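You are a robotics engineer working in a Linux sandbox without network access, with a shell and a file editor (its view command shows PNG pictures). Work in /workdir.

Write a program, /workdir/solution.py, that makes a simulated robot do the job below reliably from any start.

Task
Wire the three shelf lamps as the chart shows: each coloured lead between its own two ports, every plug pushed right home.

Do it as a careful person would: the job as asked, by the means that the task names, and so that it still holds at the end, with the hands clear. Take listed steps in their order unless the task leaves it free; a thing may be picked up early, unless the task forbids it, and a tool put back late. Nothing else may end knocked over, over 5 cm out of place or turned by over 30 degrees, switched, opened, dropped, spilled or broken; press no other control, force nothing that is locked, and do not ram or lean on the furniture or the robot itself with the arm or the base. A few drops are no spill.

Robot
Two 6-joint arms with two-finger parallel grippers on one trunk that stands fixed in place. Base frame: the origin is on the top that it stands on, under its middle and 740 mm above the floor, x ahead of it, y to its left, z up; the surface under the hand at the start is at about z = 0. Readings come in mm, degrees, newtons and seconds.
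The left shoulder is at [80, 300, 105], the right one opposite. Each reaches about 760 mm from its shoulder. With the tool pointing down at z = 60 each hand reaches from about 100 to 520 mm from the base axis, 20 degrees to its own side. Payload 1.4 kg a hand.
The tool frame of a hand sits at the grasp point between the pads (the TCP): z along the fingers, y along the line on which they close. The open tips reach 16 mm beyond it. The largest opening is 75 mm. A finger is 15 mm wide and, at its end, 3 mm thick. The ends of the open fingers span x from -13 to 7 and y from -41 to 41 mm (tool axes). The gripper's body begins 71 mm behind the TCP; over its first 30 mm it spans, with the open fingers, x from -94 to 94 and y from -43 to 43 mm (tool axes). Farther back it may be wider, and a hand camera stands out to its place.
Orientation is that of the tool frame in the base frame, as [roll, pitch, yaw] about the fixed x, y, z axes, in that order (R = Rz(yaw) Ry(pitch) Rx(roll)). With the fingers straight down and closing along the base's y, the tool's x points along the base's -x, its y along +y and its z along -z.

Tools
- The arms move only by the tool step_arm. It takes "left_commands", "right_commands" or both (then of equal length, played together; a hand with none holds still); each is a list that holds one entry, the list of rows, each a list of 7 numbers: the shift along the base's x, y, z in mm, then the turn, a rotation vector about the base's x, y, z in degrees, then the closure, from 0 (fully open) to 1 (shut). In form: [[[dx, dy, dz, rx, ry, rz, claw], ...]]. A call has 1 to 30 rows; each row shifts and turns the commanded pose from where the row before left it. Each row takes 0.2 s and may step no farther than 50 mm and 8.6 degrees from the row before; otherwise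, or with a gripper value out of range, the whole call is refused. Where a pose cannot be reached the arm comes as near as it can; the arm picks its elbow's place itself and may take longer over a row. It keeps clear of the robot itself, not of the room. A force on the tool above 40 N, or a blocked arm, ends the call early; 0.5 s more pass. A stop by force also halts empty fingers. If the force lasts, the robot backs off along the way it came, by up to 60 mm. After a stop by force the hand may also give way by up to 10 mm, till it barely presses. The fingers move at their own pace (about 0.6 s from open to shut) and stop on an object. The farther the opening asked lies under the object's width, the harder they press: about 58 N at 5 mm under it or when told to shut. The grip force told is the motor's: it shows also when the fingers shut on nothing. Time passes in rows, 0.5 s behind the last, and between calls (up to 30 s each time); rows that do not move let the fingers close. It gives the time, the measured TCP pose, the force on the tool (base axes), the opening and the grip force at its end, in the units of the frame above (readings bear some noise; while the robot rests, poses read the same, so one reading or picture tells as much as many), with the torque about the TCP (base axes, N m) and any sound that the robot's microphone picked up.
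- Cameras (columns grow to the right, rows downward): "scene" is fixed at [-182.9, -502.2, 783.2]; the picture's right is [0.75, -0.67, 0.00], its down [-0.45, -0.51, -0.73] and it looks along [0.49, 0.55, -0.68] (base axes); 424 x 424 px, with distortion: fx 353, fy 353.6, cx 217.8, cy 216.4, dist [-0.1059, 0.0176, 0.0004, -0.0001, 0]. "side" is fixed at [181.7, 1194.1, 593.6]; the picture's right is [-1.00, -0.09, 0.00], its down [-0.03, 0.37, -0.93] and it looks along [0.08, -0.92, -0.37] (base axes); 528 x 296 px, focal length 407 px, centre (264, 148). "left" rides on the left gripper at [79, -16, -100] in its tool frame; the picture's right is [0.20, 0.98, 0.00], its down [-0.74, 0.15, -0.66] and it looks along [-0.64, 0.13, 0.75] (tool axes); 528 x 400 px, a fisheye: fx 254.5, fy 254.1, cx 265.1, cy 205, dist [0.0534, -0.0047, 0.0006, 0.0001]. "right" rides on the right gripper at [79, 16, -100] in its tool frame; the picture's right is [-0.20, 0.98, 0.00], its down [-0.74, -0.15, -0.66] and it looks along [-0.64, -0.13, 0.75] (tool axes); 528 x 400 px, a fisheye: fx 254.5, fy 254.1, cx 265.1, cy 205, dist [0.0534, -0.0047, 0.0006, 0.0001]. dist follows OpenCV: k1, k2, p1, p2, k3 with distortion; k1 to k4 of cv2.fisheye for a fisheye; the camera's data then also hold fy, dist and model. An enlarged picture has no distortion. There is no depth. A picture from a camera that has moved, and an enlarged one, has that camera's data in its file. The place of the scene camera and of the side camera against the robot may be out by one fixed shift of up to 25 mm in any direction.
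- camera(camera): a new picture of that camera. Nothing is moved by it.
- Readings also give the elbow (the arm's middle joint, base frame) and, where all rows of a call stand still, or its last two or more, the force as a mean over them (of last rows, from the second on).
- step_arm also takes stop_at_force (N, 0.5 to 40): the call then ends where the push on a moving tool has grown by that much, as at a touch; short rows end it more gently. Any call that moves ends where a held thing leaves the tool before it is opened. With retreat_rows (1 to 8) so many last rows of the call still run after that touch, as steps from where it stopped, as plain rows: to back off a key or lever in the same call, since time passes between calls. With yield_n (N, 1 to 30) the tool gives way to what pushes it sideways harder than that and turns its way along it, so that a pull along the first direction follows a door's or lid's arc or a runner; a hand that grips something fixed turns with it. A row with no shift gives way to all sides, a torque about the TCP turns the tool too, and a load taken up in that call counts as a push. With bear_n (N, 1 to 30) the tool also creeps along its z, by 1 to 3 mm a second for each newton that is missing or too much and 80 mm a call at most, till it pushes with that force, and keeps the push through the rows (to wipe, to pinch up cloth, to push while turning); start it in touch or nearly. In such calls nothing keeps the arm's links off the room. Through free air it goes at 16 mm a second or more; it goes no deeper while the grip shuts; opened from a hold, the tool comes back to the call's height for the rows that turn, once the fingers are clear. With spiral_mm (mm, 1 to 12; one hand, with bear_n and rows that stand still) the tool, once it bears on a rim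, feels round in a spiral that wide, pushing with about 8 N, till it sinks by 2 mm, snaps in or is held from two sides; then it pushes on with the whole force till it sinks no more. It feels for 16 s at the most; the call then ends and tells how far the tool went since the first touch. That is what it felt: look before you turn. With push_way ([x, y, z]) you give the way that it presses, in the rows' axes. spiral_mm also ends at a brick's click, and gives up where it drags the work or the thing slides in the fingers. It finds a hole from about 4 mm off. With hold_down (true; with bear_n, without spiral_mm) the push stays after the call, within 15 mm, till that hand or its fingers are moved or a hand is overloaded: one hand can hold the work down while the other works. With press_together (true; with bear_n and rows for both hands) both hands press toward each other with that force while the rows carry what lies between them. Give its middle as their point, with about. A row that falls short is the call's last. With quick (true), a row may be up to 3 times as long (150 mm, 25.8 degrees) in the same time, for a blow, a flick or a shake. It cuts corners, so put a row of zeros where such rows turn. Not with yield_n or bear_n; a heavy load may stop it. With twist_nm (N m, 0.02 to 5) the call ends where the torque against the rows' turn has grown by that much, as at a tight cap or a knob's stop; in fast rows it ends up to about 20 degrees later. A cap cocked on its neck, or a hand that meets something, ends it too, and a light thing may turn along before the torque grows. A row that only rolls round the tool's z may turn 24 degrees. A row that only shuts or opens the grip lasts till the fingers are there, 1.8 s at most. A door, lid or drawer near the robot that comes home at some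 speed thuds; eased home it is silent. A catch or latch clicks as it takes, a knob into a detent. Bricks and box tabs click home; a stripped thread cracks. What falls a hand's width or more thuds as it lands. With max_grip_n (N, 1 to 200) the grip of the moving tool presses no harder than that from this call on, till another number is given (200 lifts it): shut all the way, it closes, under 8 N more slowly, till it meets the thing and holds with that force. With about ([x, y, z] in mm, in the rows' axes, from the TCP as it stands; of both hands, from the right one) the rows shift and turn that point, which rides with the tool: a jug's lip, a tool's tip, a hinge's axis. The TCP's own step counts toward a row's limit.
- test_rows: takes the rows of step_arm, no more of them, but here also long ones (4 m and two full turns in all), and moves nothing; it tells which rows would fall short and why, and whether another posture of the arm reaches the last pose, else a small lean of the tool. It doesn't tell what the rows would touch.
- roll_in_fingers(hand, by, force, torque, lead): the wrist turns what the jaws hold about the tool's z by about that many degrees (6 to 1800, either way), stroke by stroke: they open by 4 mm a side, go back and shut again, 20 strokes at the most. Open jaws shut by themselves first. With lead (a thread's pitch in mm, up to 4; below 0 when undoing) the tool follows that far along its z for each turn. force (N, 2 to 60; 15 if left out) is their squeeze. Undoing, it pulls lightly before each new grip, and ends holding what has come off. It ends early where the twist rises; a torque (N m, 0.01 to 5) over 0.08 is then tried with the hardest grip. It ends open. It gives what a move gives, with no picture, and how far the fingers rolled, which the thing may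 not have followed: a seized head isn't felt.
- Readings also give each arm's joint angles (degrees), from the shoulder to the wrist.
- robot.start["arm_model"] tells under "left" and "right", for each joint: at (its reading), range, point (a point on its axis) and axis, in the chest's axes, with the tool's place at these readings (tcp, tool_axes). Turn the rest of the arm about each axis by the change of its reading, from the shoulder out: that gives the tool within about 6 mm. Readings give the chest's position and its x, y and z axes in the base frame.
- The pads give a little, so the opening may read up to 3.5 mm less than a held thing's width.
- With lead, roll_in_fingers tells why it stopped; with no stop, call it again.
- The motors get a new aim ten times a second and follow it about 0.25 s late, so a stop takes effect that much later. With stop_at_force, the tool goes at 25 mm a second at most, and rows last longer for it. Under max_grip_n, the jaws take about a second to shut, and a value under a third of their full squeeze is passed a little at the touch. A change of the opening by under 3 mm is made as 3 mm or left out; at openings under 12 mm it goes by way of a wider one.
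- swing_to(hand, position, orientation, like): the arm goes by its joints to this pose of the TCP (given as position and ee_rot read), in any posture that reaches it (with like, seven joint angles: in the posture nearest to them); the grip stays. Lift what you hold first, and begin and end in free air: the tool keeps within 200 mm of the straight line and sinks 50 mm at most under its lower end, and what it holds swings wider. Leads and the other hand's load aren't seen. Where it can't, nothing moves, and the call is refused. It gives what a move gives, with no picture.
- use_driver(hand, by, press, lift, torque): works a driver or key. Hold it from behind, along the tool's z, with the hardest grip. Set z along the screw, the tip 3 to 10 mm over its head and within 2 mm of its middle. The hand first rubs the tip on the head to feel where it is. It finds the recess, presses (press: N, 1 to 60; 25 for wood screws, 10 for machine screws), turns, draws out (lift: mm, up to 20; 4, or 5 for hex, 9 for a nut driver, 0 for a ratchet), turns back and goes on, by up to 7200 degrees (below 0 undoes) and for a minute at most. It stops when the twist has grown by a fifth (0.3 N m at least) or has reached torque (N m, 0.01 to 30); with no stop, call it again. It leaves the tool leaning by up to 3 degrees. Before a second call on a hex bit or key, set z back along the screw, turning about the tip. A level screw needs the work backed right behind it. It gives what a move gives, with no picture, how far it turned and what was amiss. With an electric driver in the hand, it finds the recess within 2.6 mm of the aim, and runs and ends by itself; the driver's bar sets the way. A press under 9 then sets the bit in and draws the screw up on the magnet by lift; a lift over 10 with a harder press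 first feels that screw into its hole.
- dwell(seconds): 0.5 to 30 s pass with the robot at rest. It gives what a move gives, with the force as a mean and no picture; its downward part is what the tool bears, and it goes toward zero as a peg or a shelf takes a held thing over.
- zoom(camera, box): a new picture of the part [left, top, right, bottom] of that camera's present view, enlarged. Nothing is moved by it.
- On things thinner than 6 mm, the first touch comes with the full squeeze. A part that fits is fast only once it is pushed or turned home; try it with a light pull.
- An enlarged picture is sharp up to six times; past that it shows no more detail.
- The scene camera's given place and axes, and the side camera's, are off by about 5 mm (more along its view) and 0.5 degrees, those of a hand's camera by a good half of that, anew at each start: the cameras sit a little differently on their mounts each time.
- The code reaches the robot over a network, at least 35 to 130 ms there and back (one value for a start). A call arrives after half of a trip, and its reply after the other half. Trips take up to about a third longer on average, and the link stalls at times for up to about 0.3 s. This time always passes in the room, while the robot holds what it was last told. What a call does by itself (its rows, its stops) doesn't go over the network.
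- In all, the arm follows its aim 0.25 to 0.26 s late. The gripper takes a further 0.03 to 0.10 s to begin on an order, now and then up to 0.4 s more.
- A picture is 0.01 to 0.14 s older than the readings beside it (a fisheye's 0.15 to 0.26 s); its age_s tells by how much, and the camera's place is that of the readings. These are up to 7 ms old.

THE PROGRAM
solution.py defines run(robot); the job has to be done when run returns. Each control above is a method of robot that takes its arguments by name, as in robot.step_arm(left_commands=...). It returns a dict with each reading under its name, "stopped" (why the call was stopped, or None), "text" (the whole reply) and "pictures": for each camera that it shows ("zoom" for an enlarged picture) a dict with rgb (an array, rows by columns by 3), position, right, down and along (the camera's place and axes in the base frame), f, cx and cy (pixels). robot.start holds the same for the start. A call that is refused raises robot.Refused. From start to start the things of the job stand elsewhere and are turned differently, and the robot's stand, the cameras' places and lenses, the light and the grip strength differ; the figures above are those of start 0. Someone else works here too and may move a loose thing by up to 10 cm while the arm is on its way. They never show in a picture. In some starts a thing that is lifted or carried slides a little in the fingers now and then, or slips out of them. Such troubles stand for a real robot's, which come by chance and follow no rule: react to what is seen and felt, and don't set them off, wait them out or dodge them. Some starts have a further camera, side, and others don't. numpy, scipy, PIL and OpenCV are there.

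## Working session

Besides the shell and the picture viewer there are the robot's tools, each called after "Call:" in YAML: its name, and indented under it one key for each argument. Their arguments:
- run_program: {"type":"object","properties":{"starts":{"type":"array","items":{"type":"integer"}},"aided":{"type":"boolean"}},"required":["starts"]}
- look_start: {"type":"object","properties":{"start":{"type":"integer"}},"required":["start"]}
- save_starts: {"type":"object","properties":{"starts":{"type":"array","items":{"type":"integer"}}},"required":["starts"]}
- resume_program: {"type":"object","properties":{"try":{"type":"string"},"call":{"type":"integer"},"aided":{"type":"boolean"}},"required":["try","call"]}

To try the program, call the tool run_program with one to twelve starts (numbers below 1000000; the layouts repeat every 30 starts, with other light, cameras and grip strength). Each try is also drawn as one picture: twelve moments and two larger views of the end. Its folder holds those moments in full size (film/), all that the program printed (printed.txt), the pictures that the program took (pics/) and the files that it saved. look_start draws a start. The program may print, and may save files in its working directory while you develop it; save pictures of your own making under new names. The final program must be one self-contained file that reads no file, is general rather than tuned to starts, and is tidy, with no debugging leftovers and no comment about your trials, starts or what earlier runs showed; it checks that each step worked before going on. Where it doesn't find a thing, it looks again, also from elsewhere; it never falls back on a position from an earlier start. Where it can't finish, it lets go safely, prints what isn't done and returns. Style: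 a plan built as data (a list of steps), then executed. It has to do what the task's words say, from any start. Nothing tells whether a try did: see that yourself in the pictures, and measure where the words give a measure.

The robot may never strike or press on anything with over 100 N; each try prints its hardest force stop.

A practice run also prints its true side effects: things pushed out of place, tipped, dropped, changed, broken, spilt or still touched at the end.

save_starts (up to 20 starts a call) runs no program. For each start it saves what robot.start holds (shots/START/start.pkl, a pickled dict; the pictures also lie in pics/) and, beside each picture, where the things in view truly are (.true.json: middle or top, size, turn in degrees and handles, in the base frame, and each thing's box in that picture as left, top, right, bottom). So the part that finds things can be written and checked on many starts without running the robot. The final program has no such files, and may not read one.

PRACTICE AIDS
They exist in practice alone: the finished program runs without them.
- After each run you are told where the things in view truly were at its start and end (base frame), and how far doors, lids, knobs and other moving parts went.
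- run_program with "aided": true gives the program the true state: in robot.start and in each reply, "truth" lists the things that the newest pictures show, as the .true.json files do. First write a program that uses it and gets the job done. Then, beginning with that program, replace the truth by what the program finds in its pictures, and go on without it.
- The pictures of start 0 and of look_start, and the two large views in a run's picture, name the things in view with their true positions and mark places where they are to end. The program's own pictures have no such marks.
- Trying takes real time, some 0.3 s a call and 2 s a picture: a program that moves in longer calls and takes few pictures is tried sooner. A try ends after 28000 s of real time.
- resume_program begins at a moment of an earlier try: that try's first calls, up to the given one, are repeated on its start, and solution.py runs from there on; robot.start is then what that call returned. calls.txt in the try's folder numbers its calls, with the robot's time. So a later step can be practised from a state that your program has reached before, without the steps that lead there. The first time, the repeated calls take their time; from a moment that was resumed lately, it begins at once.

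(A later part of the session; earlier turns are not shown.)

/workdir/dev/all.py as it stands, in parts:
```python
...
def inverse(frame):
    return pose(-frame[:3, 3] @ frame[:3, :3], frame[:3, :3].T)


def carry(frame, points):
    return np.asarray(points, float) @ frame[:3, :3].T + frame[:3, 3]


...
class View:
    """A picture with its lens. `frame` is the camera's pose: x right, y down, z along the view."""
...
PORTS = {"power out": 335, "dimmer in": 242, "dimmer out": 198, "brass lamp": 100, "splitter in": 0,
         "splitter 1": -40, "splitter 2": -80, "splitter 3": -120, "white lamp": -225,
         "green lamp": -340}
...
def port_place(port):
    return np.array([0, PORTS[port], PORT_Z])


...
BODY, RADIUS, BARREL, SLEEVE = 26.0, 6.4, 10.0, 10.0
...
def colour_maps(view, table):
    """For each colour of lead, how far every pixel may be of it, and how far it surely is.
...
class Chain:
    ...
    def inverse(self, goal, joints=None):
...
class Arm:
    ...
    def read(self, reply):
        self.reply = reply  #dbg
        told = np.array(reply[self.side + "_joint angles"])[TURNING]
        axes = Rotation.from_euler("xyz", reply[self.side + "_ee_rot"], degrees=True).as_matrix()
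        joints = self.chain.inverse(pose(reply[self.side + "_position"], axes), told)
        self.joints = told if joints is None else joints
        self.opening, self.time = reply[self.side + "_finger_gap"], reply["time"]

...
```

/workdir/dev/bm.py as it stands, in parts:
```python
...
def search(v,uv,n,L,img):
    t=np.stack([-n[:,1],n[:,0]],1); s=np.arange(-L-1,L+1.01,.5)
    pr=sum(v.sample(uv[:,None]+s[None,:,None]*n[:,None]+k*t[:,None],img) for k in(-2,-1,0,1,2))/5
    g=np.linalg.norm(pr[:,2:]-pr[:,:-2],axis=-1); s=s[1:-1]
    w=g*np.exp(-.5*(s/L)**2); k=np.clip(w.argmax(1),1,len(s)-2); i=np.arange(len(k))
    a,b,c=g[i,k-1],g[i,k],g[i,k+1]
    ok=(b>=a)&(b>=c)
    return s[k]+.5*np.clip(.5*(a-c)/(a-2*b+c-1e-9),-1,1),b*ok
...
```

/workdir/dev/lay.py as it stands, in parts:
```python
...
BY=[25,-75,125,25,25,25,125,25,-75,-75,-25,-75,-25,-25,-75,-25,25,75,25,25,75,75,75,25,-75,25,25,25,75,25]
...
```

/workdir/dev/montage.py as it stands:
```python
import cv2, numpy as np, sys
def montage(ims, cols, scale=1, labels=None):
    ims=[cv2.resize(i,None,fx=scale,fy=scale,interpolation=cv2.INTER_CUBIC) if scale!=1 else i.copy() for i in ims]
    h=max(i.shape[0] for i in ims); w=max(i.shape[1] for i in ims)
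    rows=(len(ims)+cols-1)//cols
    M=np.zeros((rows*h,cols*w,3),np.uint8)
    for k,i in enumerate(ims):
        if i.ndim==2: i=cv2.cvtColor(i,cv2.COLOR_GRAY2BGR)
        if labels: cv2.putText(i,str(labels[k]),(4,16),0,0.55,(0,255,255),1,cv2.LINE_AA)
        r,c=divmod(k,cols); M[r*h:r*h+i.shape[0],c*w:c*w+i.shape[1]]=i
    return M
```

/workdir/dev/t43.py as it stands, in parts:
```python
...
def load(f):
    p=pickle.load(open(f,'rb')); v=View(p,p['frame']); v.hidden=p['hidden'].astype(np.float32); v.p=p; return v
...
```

View /workdir/dev/v.png

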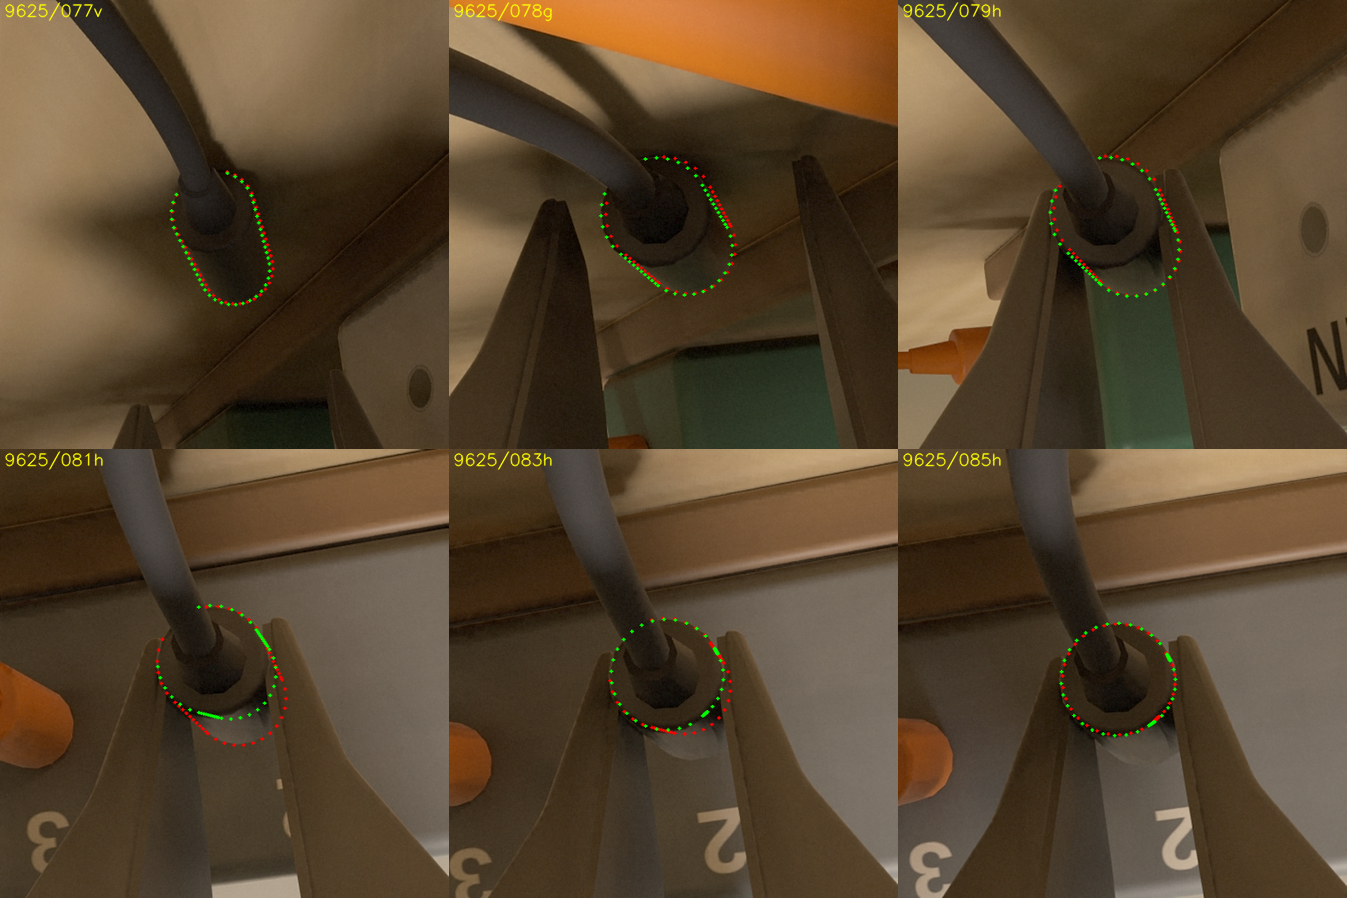

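```bash
cd /workdir/dev; python evh.py '0[23][06789]_*' h | cut -c1-150 | tail -60
```

```text
027_start9/068h.pkl black [ 1.2 -0.4 -1.5 -8.7 -0.9] guess [ 1.2 -0.4 -1.5 -8.7 -0.9]
027_start9/070h.pkl black [ 0.9  0.4 -1.5 -9.6 -1.2] guess [ 0.9  0.4 -1.5 -9.6 -1.2]
027_start9/072h.pkl black [ 1.2  0.5 -1.7 -8.8 -1.4] guess [ 1.2  0.5 -1.7 -8.8 -1.4]
027_start9/074h.pkl black [ 1.6 -0.3 -1.4 -9.7 -1.3] guess [ 1.6 -0.3 -1.4 -9.7 -1.3]
027_start9/076h.pkl black [ 1.2  0.2 -2.  -8.7 -1.3] guess [ 1.2  0.2 -2.  -8.7 -1.3]
027_start9/089h.pkl black [ 4.2 -0.1  0.8 -0.3  0.3] guess [ 4.6  0.4  0.8  0.  -0. ]
028_start45/049h.pkl yellow [ 4.2  0.  -1.  -1.2 -0.1] guess [ 3.8  0.  -1.  -0.1 -0.4]
028_start46/028h.pkl orange [ 4.2 -0.6 -1.5 -0.3  0.2] guess [ 3.4 -0.5 -1.2  0.6 -0.1]
028_start46/091h.pkl yellow [ 4.2 -0.7 -0.8 -2.1 -0.2] guess [ 3.5 -0.5 -0.8  0.6 -0.3]
028_start46/093h.pkl yellow [ 4.5 -0.2 -1.8 -2.8  0.2] guess [ 3.8 -0.  -1.2 -2.2 -0.5]
028_start46/095h.pkl yellow [ 4.4 -0.6 -1.3 -2.4  0.8] guess [ 4.8 -0.6 -1.3 -2.2  0.6]
028_start46/097h.pkl yellow [ 5.2 -0.7 -1.5 -3.4  0.4] guess [ 4.3 -0.7 -1.3 -3.4  0.5]
028_start46/099h.pkl yellow [ 4.9 -0.4 -1.6 -0.5 -0.4] guess [ 5.4 -0.5 -2.2 -2.9  0.5]
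028_start46/101h.pkl yellow [ 5.5 -0.7 -1.5 -1.8 -0. ] guess [ 4.7 -0.6 -1.1 -0.9 -0.1]
028_start47/033h.pkl black [ 6.6  1.3 -1.1  0.1 -1.6] guess [ 5.5  0.8  0.1 -0.3 -0.4]
028_start48/106h.pkl blue [ 4.9  0.  -0.2 -0.3  0.6] guess [ 3.9 -0.6 -0.2 -0.5  0.9]
028_start48/108h.pkl blue [ 4.1  0.1 -1.7 -1.   0.2] guess [ 4.5  0.1 -1.5 -0.3 -0.3]
028_start50/079h.pkl orange [ 6.9 -1.7 -5.1 18.5 -2.5] guess [ 2.5 -0.3  0.  -0.  -0.1]
028_start50/081h.pkl orange [ 4.4 -1.7 -5.7 19.9 -1.7] guess [ 4.7 -1.4 -5.6 18.1 -0.1]
028_start52/072h.pkl black [ 4.6  2.6 -0.3 -1.4 -0.1] guess [ 9.7  2.1 -1.5 -0.6 -0.1]
028_start52/104h.pkl yellow [ 4.5 -1.4 -0.3 -0.6 -0.2] guess [ 4.6 -0.9 -0.3 -1.  -0.3]
029_start53/089h.pkl yellow [ 4.4 -0.7  0.2 -1.   0.4] guess [ 4.5 -0.3 -0.  -0.1  1. ]
029_start57/071h.pkl black [ 4.4  0.8  1.1 -0.7 -0.3] guess [ 5.5  0.3  1.5 -0.4 -0.3]
029_start58/089h.pkl black [ 4.4  1.  -0.9 -0.6 -0.7] guess [ 3.9  1.  -1.  -0.6 -1.1]
029_start59/097h.pkl yellow [ 4.3  0.2 -0.2 -2.4  0.3] guess [ 3.   0.8 -0.4 -0.5 -1. ]
029_start59/099h.pkl yellow [ 5.1 -1.  -1.2 -1.1  0.3] guess [ 4.5 -0.8 -0.8 -2.2  1.3]
030_start10800/050h.pkl black [ 5.5  0.5  0.3 -1.8  0.2] guess [ 5.  -0.2  1.2 -2.3  0.1]
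030_start10800/052h.pkl black [ 5.9  0.6 -2.3 -1.8 -0.6] guess [ 5.4  0.6 -2.1 -1.8 -0.4]
030_start1203/074h.pkl black [ -3.4   0.5  -3.  -11.1  -5.3] guess [ -3.9   0.8  -4.4 -10.8  -5.3]
030_start1203/081h.pkl black [ -1.9  -0.7  -4.  -13.7  -2.1] guess [ -2.4   0.4  -3.5 -12.9  -3.2]
030_start1203/088h.pkl black [-3.9 -0.2 -2.8 -9.4 -4.7] guess [-4.8  0.3 -4.1 -9.6 -4. ]
030_start1203/095h.pkl black [-3.5 -0.3 -3.9 -9.7 -3.8] guess [-3.8  0.5 -3.8 -9.3 -3.2]
030_start1203/102h.pkl black [-2.6 -0.3 -2.4 -9.3 -4.6] guess [-2.9  0.5 -2.5 -9.  -3.7]
030_start1203/109h.pkl black [ -3.5   0.1  -3.  -10.4  -4.8] guess [-4.2  0.8 -3.6 -9.9 -4. ]
030_start1203/116h.pkl black [ -2.6  -0.8  -4.7 -10.1  -5. ] guess [-3.5 -0.2 -5.1 -9.2 -3.1]
030_start1203/122h.pkl black [-0.8 -0.4 -1.5 -9.1 -2.8] guess [-1.5  0.3 -2.2 -9.6 -4.2]
030_start1203/129h.pkl black [ -3.9   1.3  -2.7 -10.5  -4.5] guess [ -4.5   1.9  -3.2 -10.1  -5.6]
030_start1203/181h.pkl yellow [ 4.3  0.2  0.2 -0.2  0.2] guess [ 3.8  0.6  0.4 -0.7 -0.2]
030_start13202/086h.pkl blue [ 4.2  0.4 -2.  -1.6  0.3] guess [ 4.1  0.3 -1.8  0.  -0.2]
030_start2404/041h.pkl black [ 4.3 -2.6  0.6 -0.2  0.2] guess [ 5.3 -2.4  0.5 -0.  -0. ]
030_start2404/058h.pkl yellow [ 4.8 -0.5 -0.4 -1.  -0.1] guess [ 4.6 -0.2 -0.2 -0.7 -0. ]
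030_start2404/060h.pkl yellow [ 4.5 -0.7 -1.2 -0.1  0.3] guess [ 4.4 -0.6 -1.1 -0.1  0.6]
030_start4816/075h.pkl black [ 4.1  1.2 -0.3 -0.5  0.6] guess [ 5.3  0.7 -0.9 -0.9  0.8]
030_start4816/077h.pkl black [ 5.   1.1 -1.7 -1.6 -0.1] guess [ 4.5  1.1 -1.4 -1.7  0.1]
030_start4816/087h.pkl black [ 4.9 -0.3 -0.9 -0.7  0.5] guess [ 4.7 -0.1 -0.7 -1.1  0.4]
030_start6017/077h.pkl black [ 4.4  0.5 -1.2 -0.7 -0.2] guess [ 4.4  0.4 -1.1 -1.  -0.8]
030_start6017/083h.pkl black [ 5.4  0.6  0.5 -0.7  0.7] guess [ 5.8  1.   0.3 -1.4  1.2]
030_start6017/093h.pkl yellow [ 4.2 -0.1 -0.8 -1.6 -0.1] guess [ 3.6 -0.1 -0.7 -0.6 -0.3]
030_start7218/027h.pkl orange [ 4.3 -0.4 -0.8 -1.2  0.7] guess [ 3.2 -0.3 -0.4  0.5 -0.1]
030_start7218/097h.pkl black [ 4.4  0.3 -1.6 -0.8 -0.4] guess [ 3.6  0.2 -1.3 -0.7 -0. ]
030_start7218/105h.pkl black [ 7.8  1.2  1.5 -3.3  0.4] guess [ 9.1  0.2  1.5 -3.7  1.6]
030_start7218/107h.pkl black [ 8.4  1.  -1.4 -2.8  0.8] guess [ 8.5  1.  -1.3 -3.6 -0. ]
030_start7218/115h.pkl yellow [0.4 0.1 2.5 8.  1.2] guess [ 1.   0.4  0.  -1.1  0.2]
030_start8421/055h.pkl yellow [ 4.4 -1.6 -0.3 -1.2 -0.2] guess [ 4.4 -1.2 -0.1 -0.4 -0.7]
030_start9625/081h.pkl black [ 4.9 -0.7 -2.4  7.7 -1. ] guess [ 2.2  0.1  0.1 -0.6  0.6]
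030_start9625/083h.pkl black [ 5.9 -1.4 -4.  11.3 -2.1] guess [ 5.8 -1.1 -3.3  7.2  0. ]
030_start9625/085h.pkl black [ 3.8 -0.9 -3.1 11.8 -0.7] guess [ 5.6 -0.9 -3.6 12.1 -0.8]
030_start9625/087h.pkl black [ 4.2 -0.6 -3.8 13.2 -0.9] guess [ 3.7 -0.7 -3.6 13.2 -0.8]
030_start9625/089h.pkl black [ 4.9 -1.2 -4.2 13.3 -0.9] guess [ 4.4 -1.1 -4.  13.4 -0.9]
030_start9625/115h.pkl yellow [ 4.5 -0.3  0.  -0.6 -0.1] guess [ 4.1  0.1  0.1 -0.3 -0.8]
```

```bash
cd /workdir/dev; cat > t51.py <<'EOF'
import glob,re,collections,sys
C=collections.Counter(); P=collections.Counter()
for f in sorted(glob.glob('/workdir/runs/02[5-9]*/log.txt')+glob.glob('/workdir/runs/03*/log.txt')):
    n=0; seq=[]
    for l in open(f):
        if ' touch ' in l: n+=1; seq.append('|')
        m=re.search(r'pressed \[(.*)\] (True|False) (\d) (\d+)',l)
        if m and m.group(4)!='29':
            seq.append(m.group(4)+m.group(2)[0]+'%.0f'%float(m.group(1).split()[0]))
            P[m.group(4),m.group(2)]+=1
            if m.group(2)=='True':
                C[n,'ok']+=1
                if n>1: print(f.split('/')[3],*seq)
                n=0; seq=[]
        if (' !! ' in l or ' lay ' in l or ' == ' in l) and n: C[n,'fail']+=1; print(f.split('/')[3],*seq,'FAIL',l.strip()[10:70]); n=0; seq=[]
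print(sorted(C.items())); print(sorted(P.items()))
EOF
python t51.py
```

```text
025_start21 | 24F-7 | 24T2
025_start25 | 24F-6 25F-5 | 24F-2 25F-2 32F-0 | 24F-3 25F-1 32F0 | 24F-2 25F-2 32T10
026_start2 | 24F-6 25F-4 | 24F-5 25F-4 | 24F-4 25F-4 | | | 24F-8 FAIL ! the yellow plug did not go into white lamp
026_start3 | 24F-14 | FAIL ! there is no place for the black plug
026_start4 | 24F-6 25F-5 | 24T2
026_start4 | 24F-5 25F-4 FAIL ! there is no place for the orange plug
027_start12 | 24F-6 25F-6 | 24T4
027_start14 | 24F-10 | 24T1
027_start9 | 24F-5 25F-3 | 24F-3 25F-2 32F-1 | 24F-7 | 24F-3 25F-3 | 24F-7 | 24F-3 25F-3 FAIL ! the black plug did not go into splitter 2
028_start46 | | | | | | FAIL ! the yellow plug did not go into splitter 1
028_start48 | 24F-5 25F-4 | 24T4
028_start49 | 24F-7 | 24T3
029_start54 | 24F-7 | 24F-7 | 24F-8 | 24F-7 | 24F-8 | 24F-9 FAIL ! the blue plug did not go into dimmer out
029_start58 | 24F-9 | 24T1
030_start10800 | 24F-7 | 24T2
030_start13202 | 24F-7 | 24T2
030_start3615 | 24F-7 | 24T3
030_start7218 | 24F-9 | 24F-8 | | 24T-0
030_start9625 | 24F-4 25F-2 32F1 | 24F-3 25F-2 32F-2 | 24F-4 25F-4 | 24F-3 25F-3 | 24F-2 25F-2 32F-18 FAIL ! the right arm was stopped (stopped in row 3 (right hand): 
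[((1, 'fail'), 1), ((1, 'ok'), 416), ((2, 'fail'), 1), ((2, 'ok'), 10), ((4, 'ok'), 2), ((5, 'fail'), 1), ((6, 'fail'), 4)]
[(('24', 'False'), 48), (('24', 'True'), 418), (('25', 'False'), 20), (('25', 'True'), 9), (('32', 'False'), 6), (('32', 'True'), 1)]
```

```bash
cd /workdir/dev; cat > t52.py <<'EOF'
from u import *
import re
from multiprocessing import Pool
from lay import BY
exec(open('all.py').read().split('def stand_out')[1].split('# ------')[0].join(['def stand_out2','']))
def one(f):
    p=pickle.load(open(f,'rb')); v=View(p,p['frame']); v.hidden=p['hidden'].astype(np.float32); v.maps=colour_maps(v,p['table']); port=p['port']
    by=BY[int(re.search(r'start(\d+)',f).group(1))%30]; t=p['truth']; t=t['things'] if isinstance(t,dict) else t
    T=[o for o in t or [] if 'plug' in o['name'] and o['centre'][2]>20 and abs(o['centre'][1]-by-PORTS[port])<18]
    cam=v.frame[:3,3]-port_place(port)
    across,down,along=carry(inverse(v.frame),[port_place(port),port_place(port)-40*X]).T
    if (down>-0.18*along).any() or not T: return None
    out=stand_out2(v,port,p['colour']); fr,sc,sh=v.fit
    rear=carry(fr,-X*BODY)-port_place(port)
    return f,p['colour'],cam[1]/cam[2],out,rear[1],sh,T[0]['centre'][0],T[0]['centre'][1]-by-PORTS[port],T[0]['centre'][2],T[0]['yaw']
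if __name__=='__main__':
    R=[r for r in Pool(2).map(one,sorted(glob.glob(f'/workdir/runs/{sys.argv[1]}/*s.pkl'))) if r]
    for lo,hi in ((0,.1),(.1,.3),(.3,.45),(.45,.7),(.7,2)):
        A=np.array([(r[3],r[4],r[5]) for r in R if lo<=abs(r[2])<hi and r[6]==427 and r[3] is not None])
        if len(A): print(lo,hi,len(A),'out',A[:,0].mean().round(2),A[:,0].std().round(2),A[:,0].max().round(2),'aside sd',A[:,1].std().round(2),'max',abs(A[:,1]).max().round(2),'share',A[:,2].mean().round(2))
    for r in R:
        if r[3] is None or abs(r[4])>2.3 or r[6]<427 or r[8]<33: print(r[0].split('runs/')[1],r[1],*np.round([x if x is not None else 99 for x in r[2:]],2))
EOF
python t52.py '0[23][0789]_*'
```

```text
0 0.1 141 out -0.04 0.34 1.22 aside sd 0.59 max 2.33 share 0.97
0.1 0.3 35 out -0.25 0.26 0.45 aside sd 0.58 max 1.29 share 0.96
0.3 0.45 26 out -0.12 1.25 5.89 aside sd 0.68 max 2.83 share 0.96
0.45 0.7 33 out -0.2 0.36 0.47 aside sd 0.8 max 3.85 share 0.97
0.7 2 46 out -0.28 1.11 5.7 aside sd 2.34 max 10.84 share 0.95
027_start10/130s.pkl orange 0.54 0.52 2.51 0.82 426.0 1.0 33.0 -94.0
027_start12/145s.pkl red 0.78 -0.34 1.36 1.0 426.0 1.0 33.0 -92.0
027_start12/146s.pkl red 1.55 0.96 -0.25 0.95 425.0 0.0 34.0 -91.0
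027_start12/148s.pkl red 1.27 0.74 0.53 0.97 425.0 0.0 34.0 -91.0
027_start12/154s.pkl black 1.61 -0.1 0.88 1.0 426.0 0.0 33.0 -90.0
027_start12/157s.pkl yellow 0.99 1.19 -10.84 0.74 427.0 0.0 34.0 -89.0
027_start12/169s.pkl red 0.78 -0.9 1.51 1.0 426.0 1.0 33.0 -92.0
027_start14/121s.pkl blue -1.41 0.98 0.21 0.98 425.0 0.0 34.0 -90.0
027_start14/123s.pkl blue 0.85 1.25 0.75 0.94 425.0 0.0 34.0 -90.0
027_start14/127s.pkl red 1.16 0.58 -1.02 1.0 426.0 0.0 34.0 -89.0
027_start14/132s.pkl black -0.83 5.7 10.27 0.28 427.0 0.0 34.0 -90.0
028_start46/139s.pkl orange -0.38 0.44 0.36 1.0 426.0 0.0 33.0 -91.0
028_start48/141s.pkl orange 0.33 1.5 2.58 1.0 425.0 2.0 34.0 -94.0
028_start49/104s.pkl yellow 0.5 -0.06 -1.53 1.0 426.0 -1.0 33.0 -88.0
029_start56/106s.pkl yellow -0.81 -1.1 2.36 0.55 427.0 0.0 34.0 -90.0
029_start56/107s.pkl blue -1.07 -3.79 2.54 1.0 427.0 0.0 34.0 -91.0
029_start58/133s.pkl orange -0.0 0.61 -0.89 1.0 426.0 -1.0 34.0 -88.0
029_start58/135s.pkl orange -0.0 0.53 -0.78 1.0 426.0 -1.0 34.0 -88.0
029_start58/137s.pkl orange 0.3 0.51 -1.32 1.0 426.0 -1.0 34.0 -88.0
029_start58/169s.pkl orange -0.01 0.56 -1.1 1.0 426.0 -1.0 34.0 -88.0
029_start58/171s.pkl orange 0.01 0.31 -0.72 1.0 426.0 -1.0 34.0 -88.0
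030_start10800/119s.pkl yellow -0.32 0.04 2.83 1.0 427.0 0.0 34.0 -90.0
030_start10800/120s.pkl blue -0.53 0.15 3.85 1.0 427.0 0.0 34.0 -90.0
030_start12001/125s.pkl orange -0.01 1.98 1.02 1.0 424.0 1.0 33.0 -92.0
030_start12001/127s.pkl orange 0.56 2.6 2.29 0.81 424.0 1.0 33.0 -92.0
030_start12001/129s.pkl orange 0.33 1.64 1.82 0.89 424.0 1.0 33.0 -92.0
030_start12001/144s.pkl black -0.0 0.61 -2.33 0.88 427.0 0.0 34.0 91.0
030_start1203/185s.pkl orange -0.01 0.35 2.01 1.0 426.0 1.0 34.0 -93.0
030_start1203/187s.pkl orange 0.02 0.14 2.04 1.0 426.0 1.0 34.0 -93.0
030_start14406/107s.pkl blue -0.02 0.26 -0.15 1.0 426.0 0.0 35.0 -90.0
030_start4816/127s.pkl black -0.0 1.09 -0.24 0.91 426.0 0.0 34.0 -90.0
030_start4816/129s.pkl black -0.01 0.28 -0.23 0.91 426.0 0.0 34.0 -90.0
030_start4816/131s.pkl black 0.43 0.66 -0.48 0.91 426.0 0.0 34.0 -90.0
030_start6017/118s.pkl blue 0.01 0.41 1.48 1.0 426.0 1.0 34.0 -93.0
030_start6017/120s.pkl blue -0.27 0.12 1.71 0.91 426.0 1.0 34.0 -93.0
030_start7218/147s.pkl red 0.01 -0.16 -0.13 0.76 426.0 0.0 25.0 -81.0
030_start7218/151s.pkl blue 0.01 0.37 0.13 0.88 426.0 0.0 33.0 -90.0
030_start7218/153s.pkl blue -0.0 0.31 0.25 1.0 426.0 0.0 33.0 -90.0
030_start7218/162s.pkl black -0.01 1.98 -0.37 0.92 425.0 0.0 34.0 -89.0
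030_start7218/164s.pkl black -0.0 1.72 -1.25 0.91 425.0 0.0 34.0 -89.0
030_start7218/166s.pkl black 0.0 1.72 -1.09 0.91 425.0 0.0 34.0 -89.0
030_start7218/185s.pkl blue -0.02 0.3 0.25 0.88 426.0 0.0 33.0 -90.0
030_start7218/189s.pkl red 0.02 -1.0 0.18 0.55 426.0 0.0 25.0 -81.0
030_start9625/119s.pkl orange -0.02 0.84 0.66 1.0 426.0 0.0 34.0 -91.0
030_start9625/121s.pkl orange 0.33 -0.07 0.69 1.0 426.0 0.0 34.0 -91.0
```

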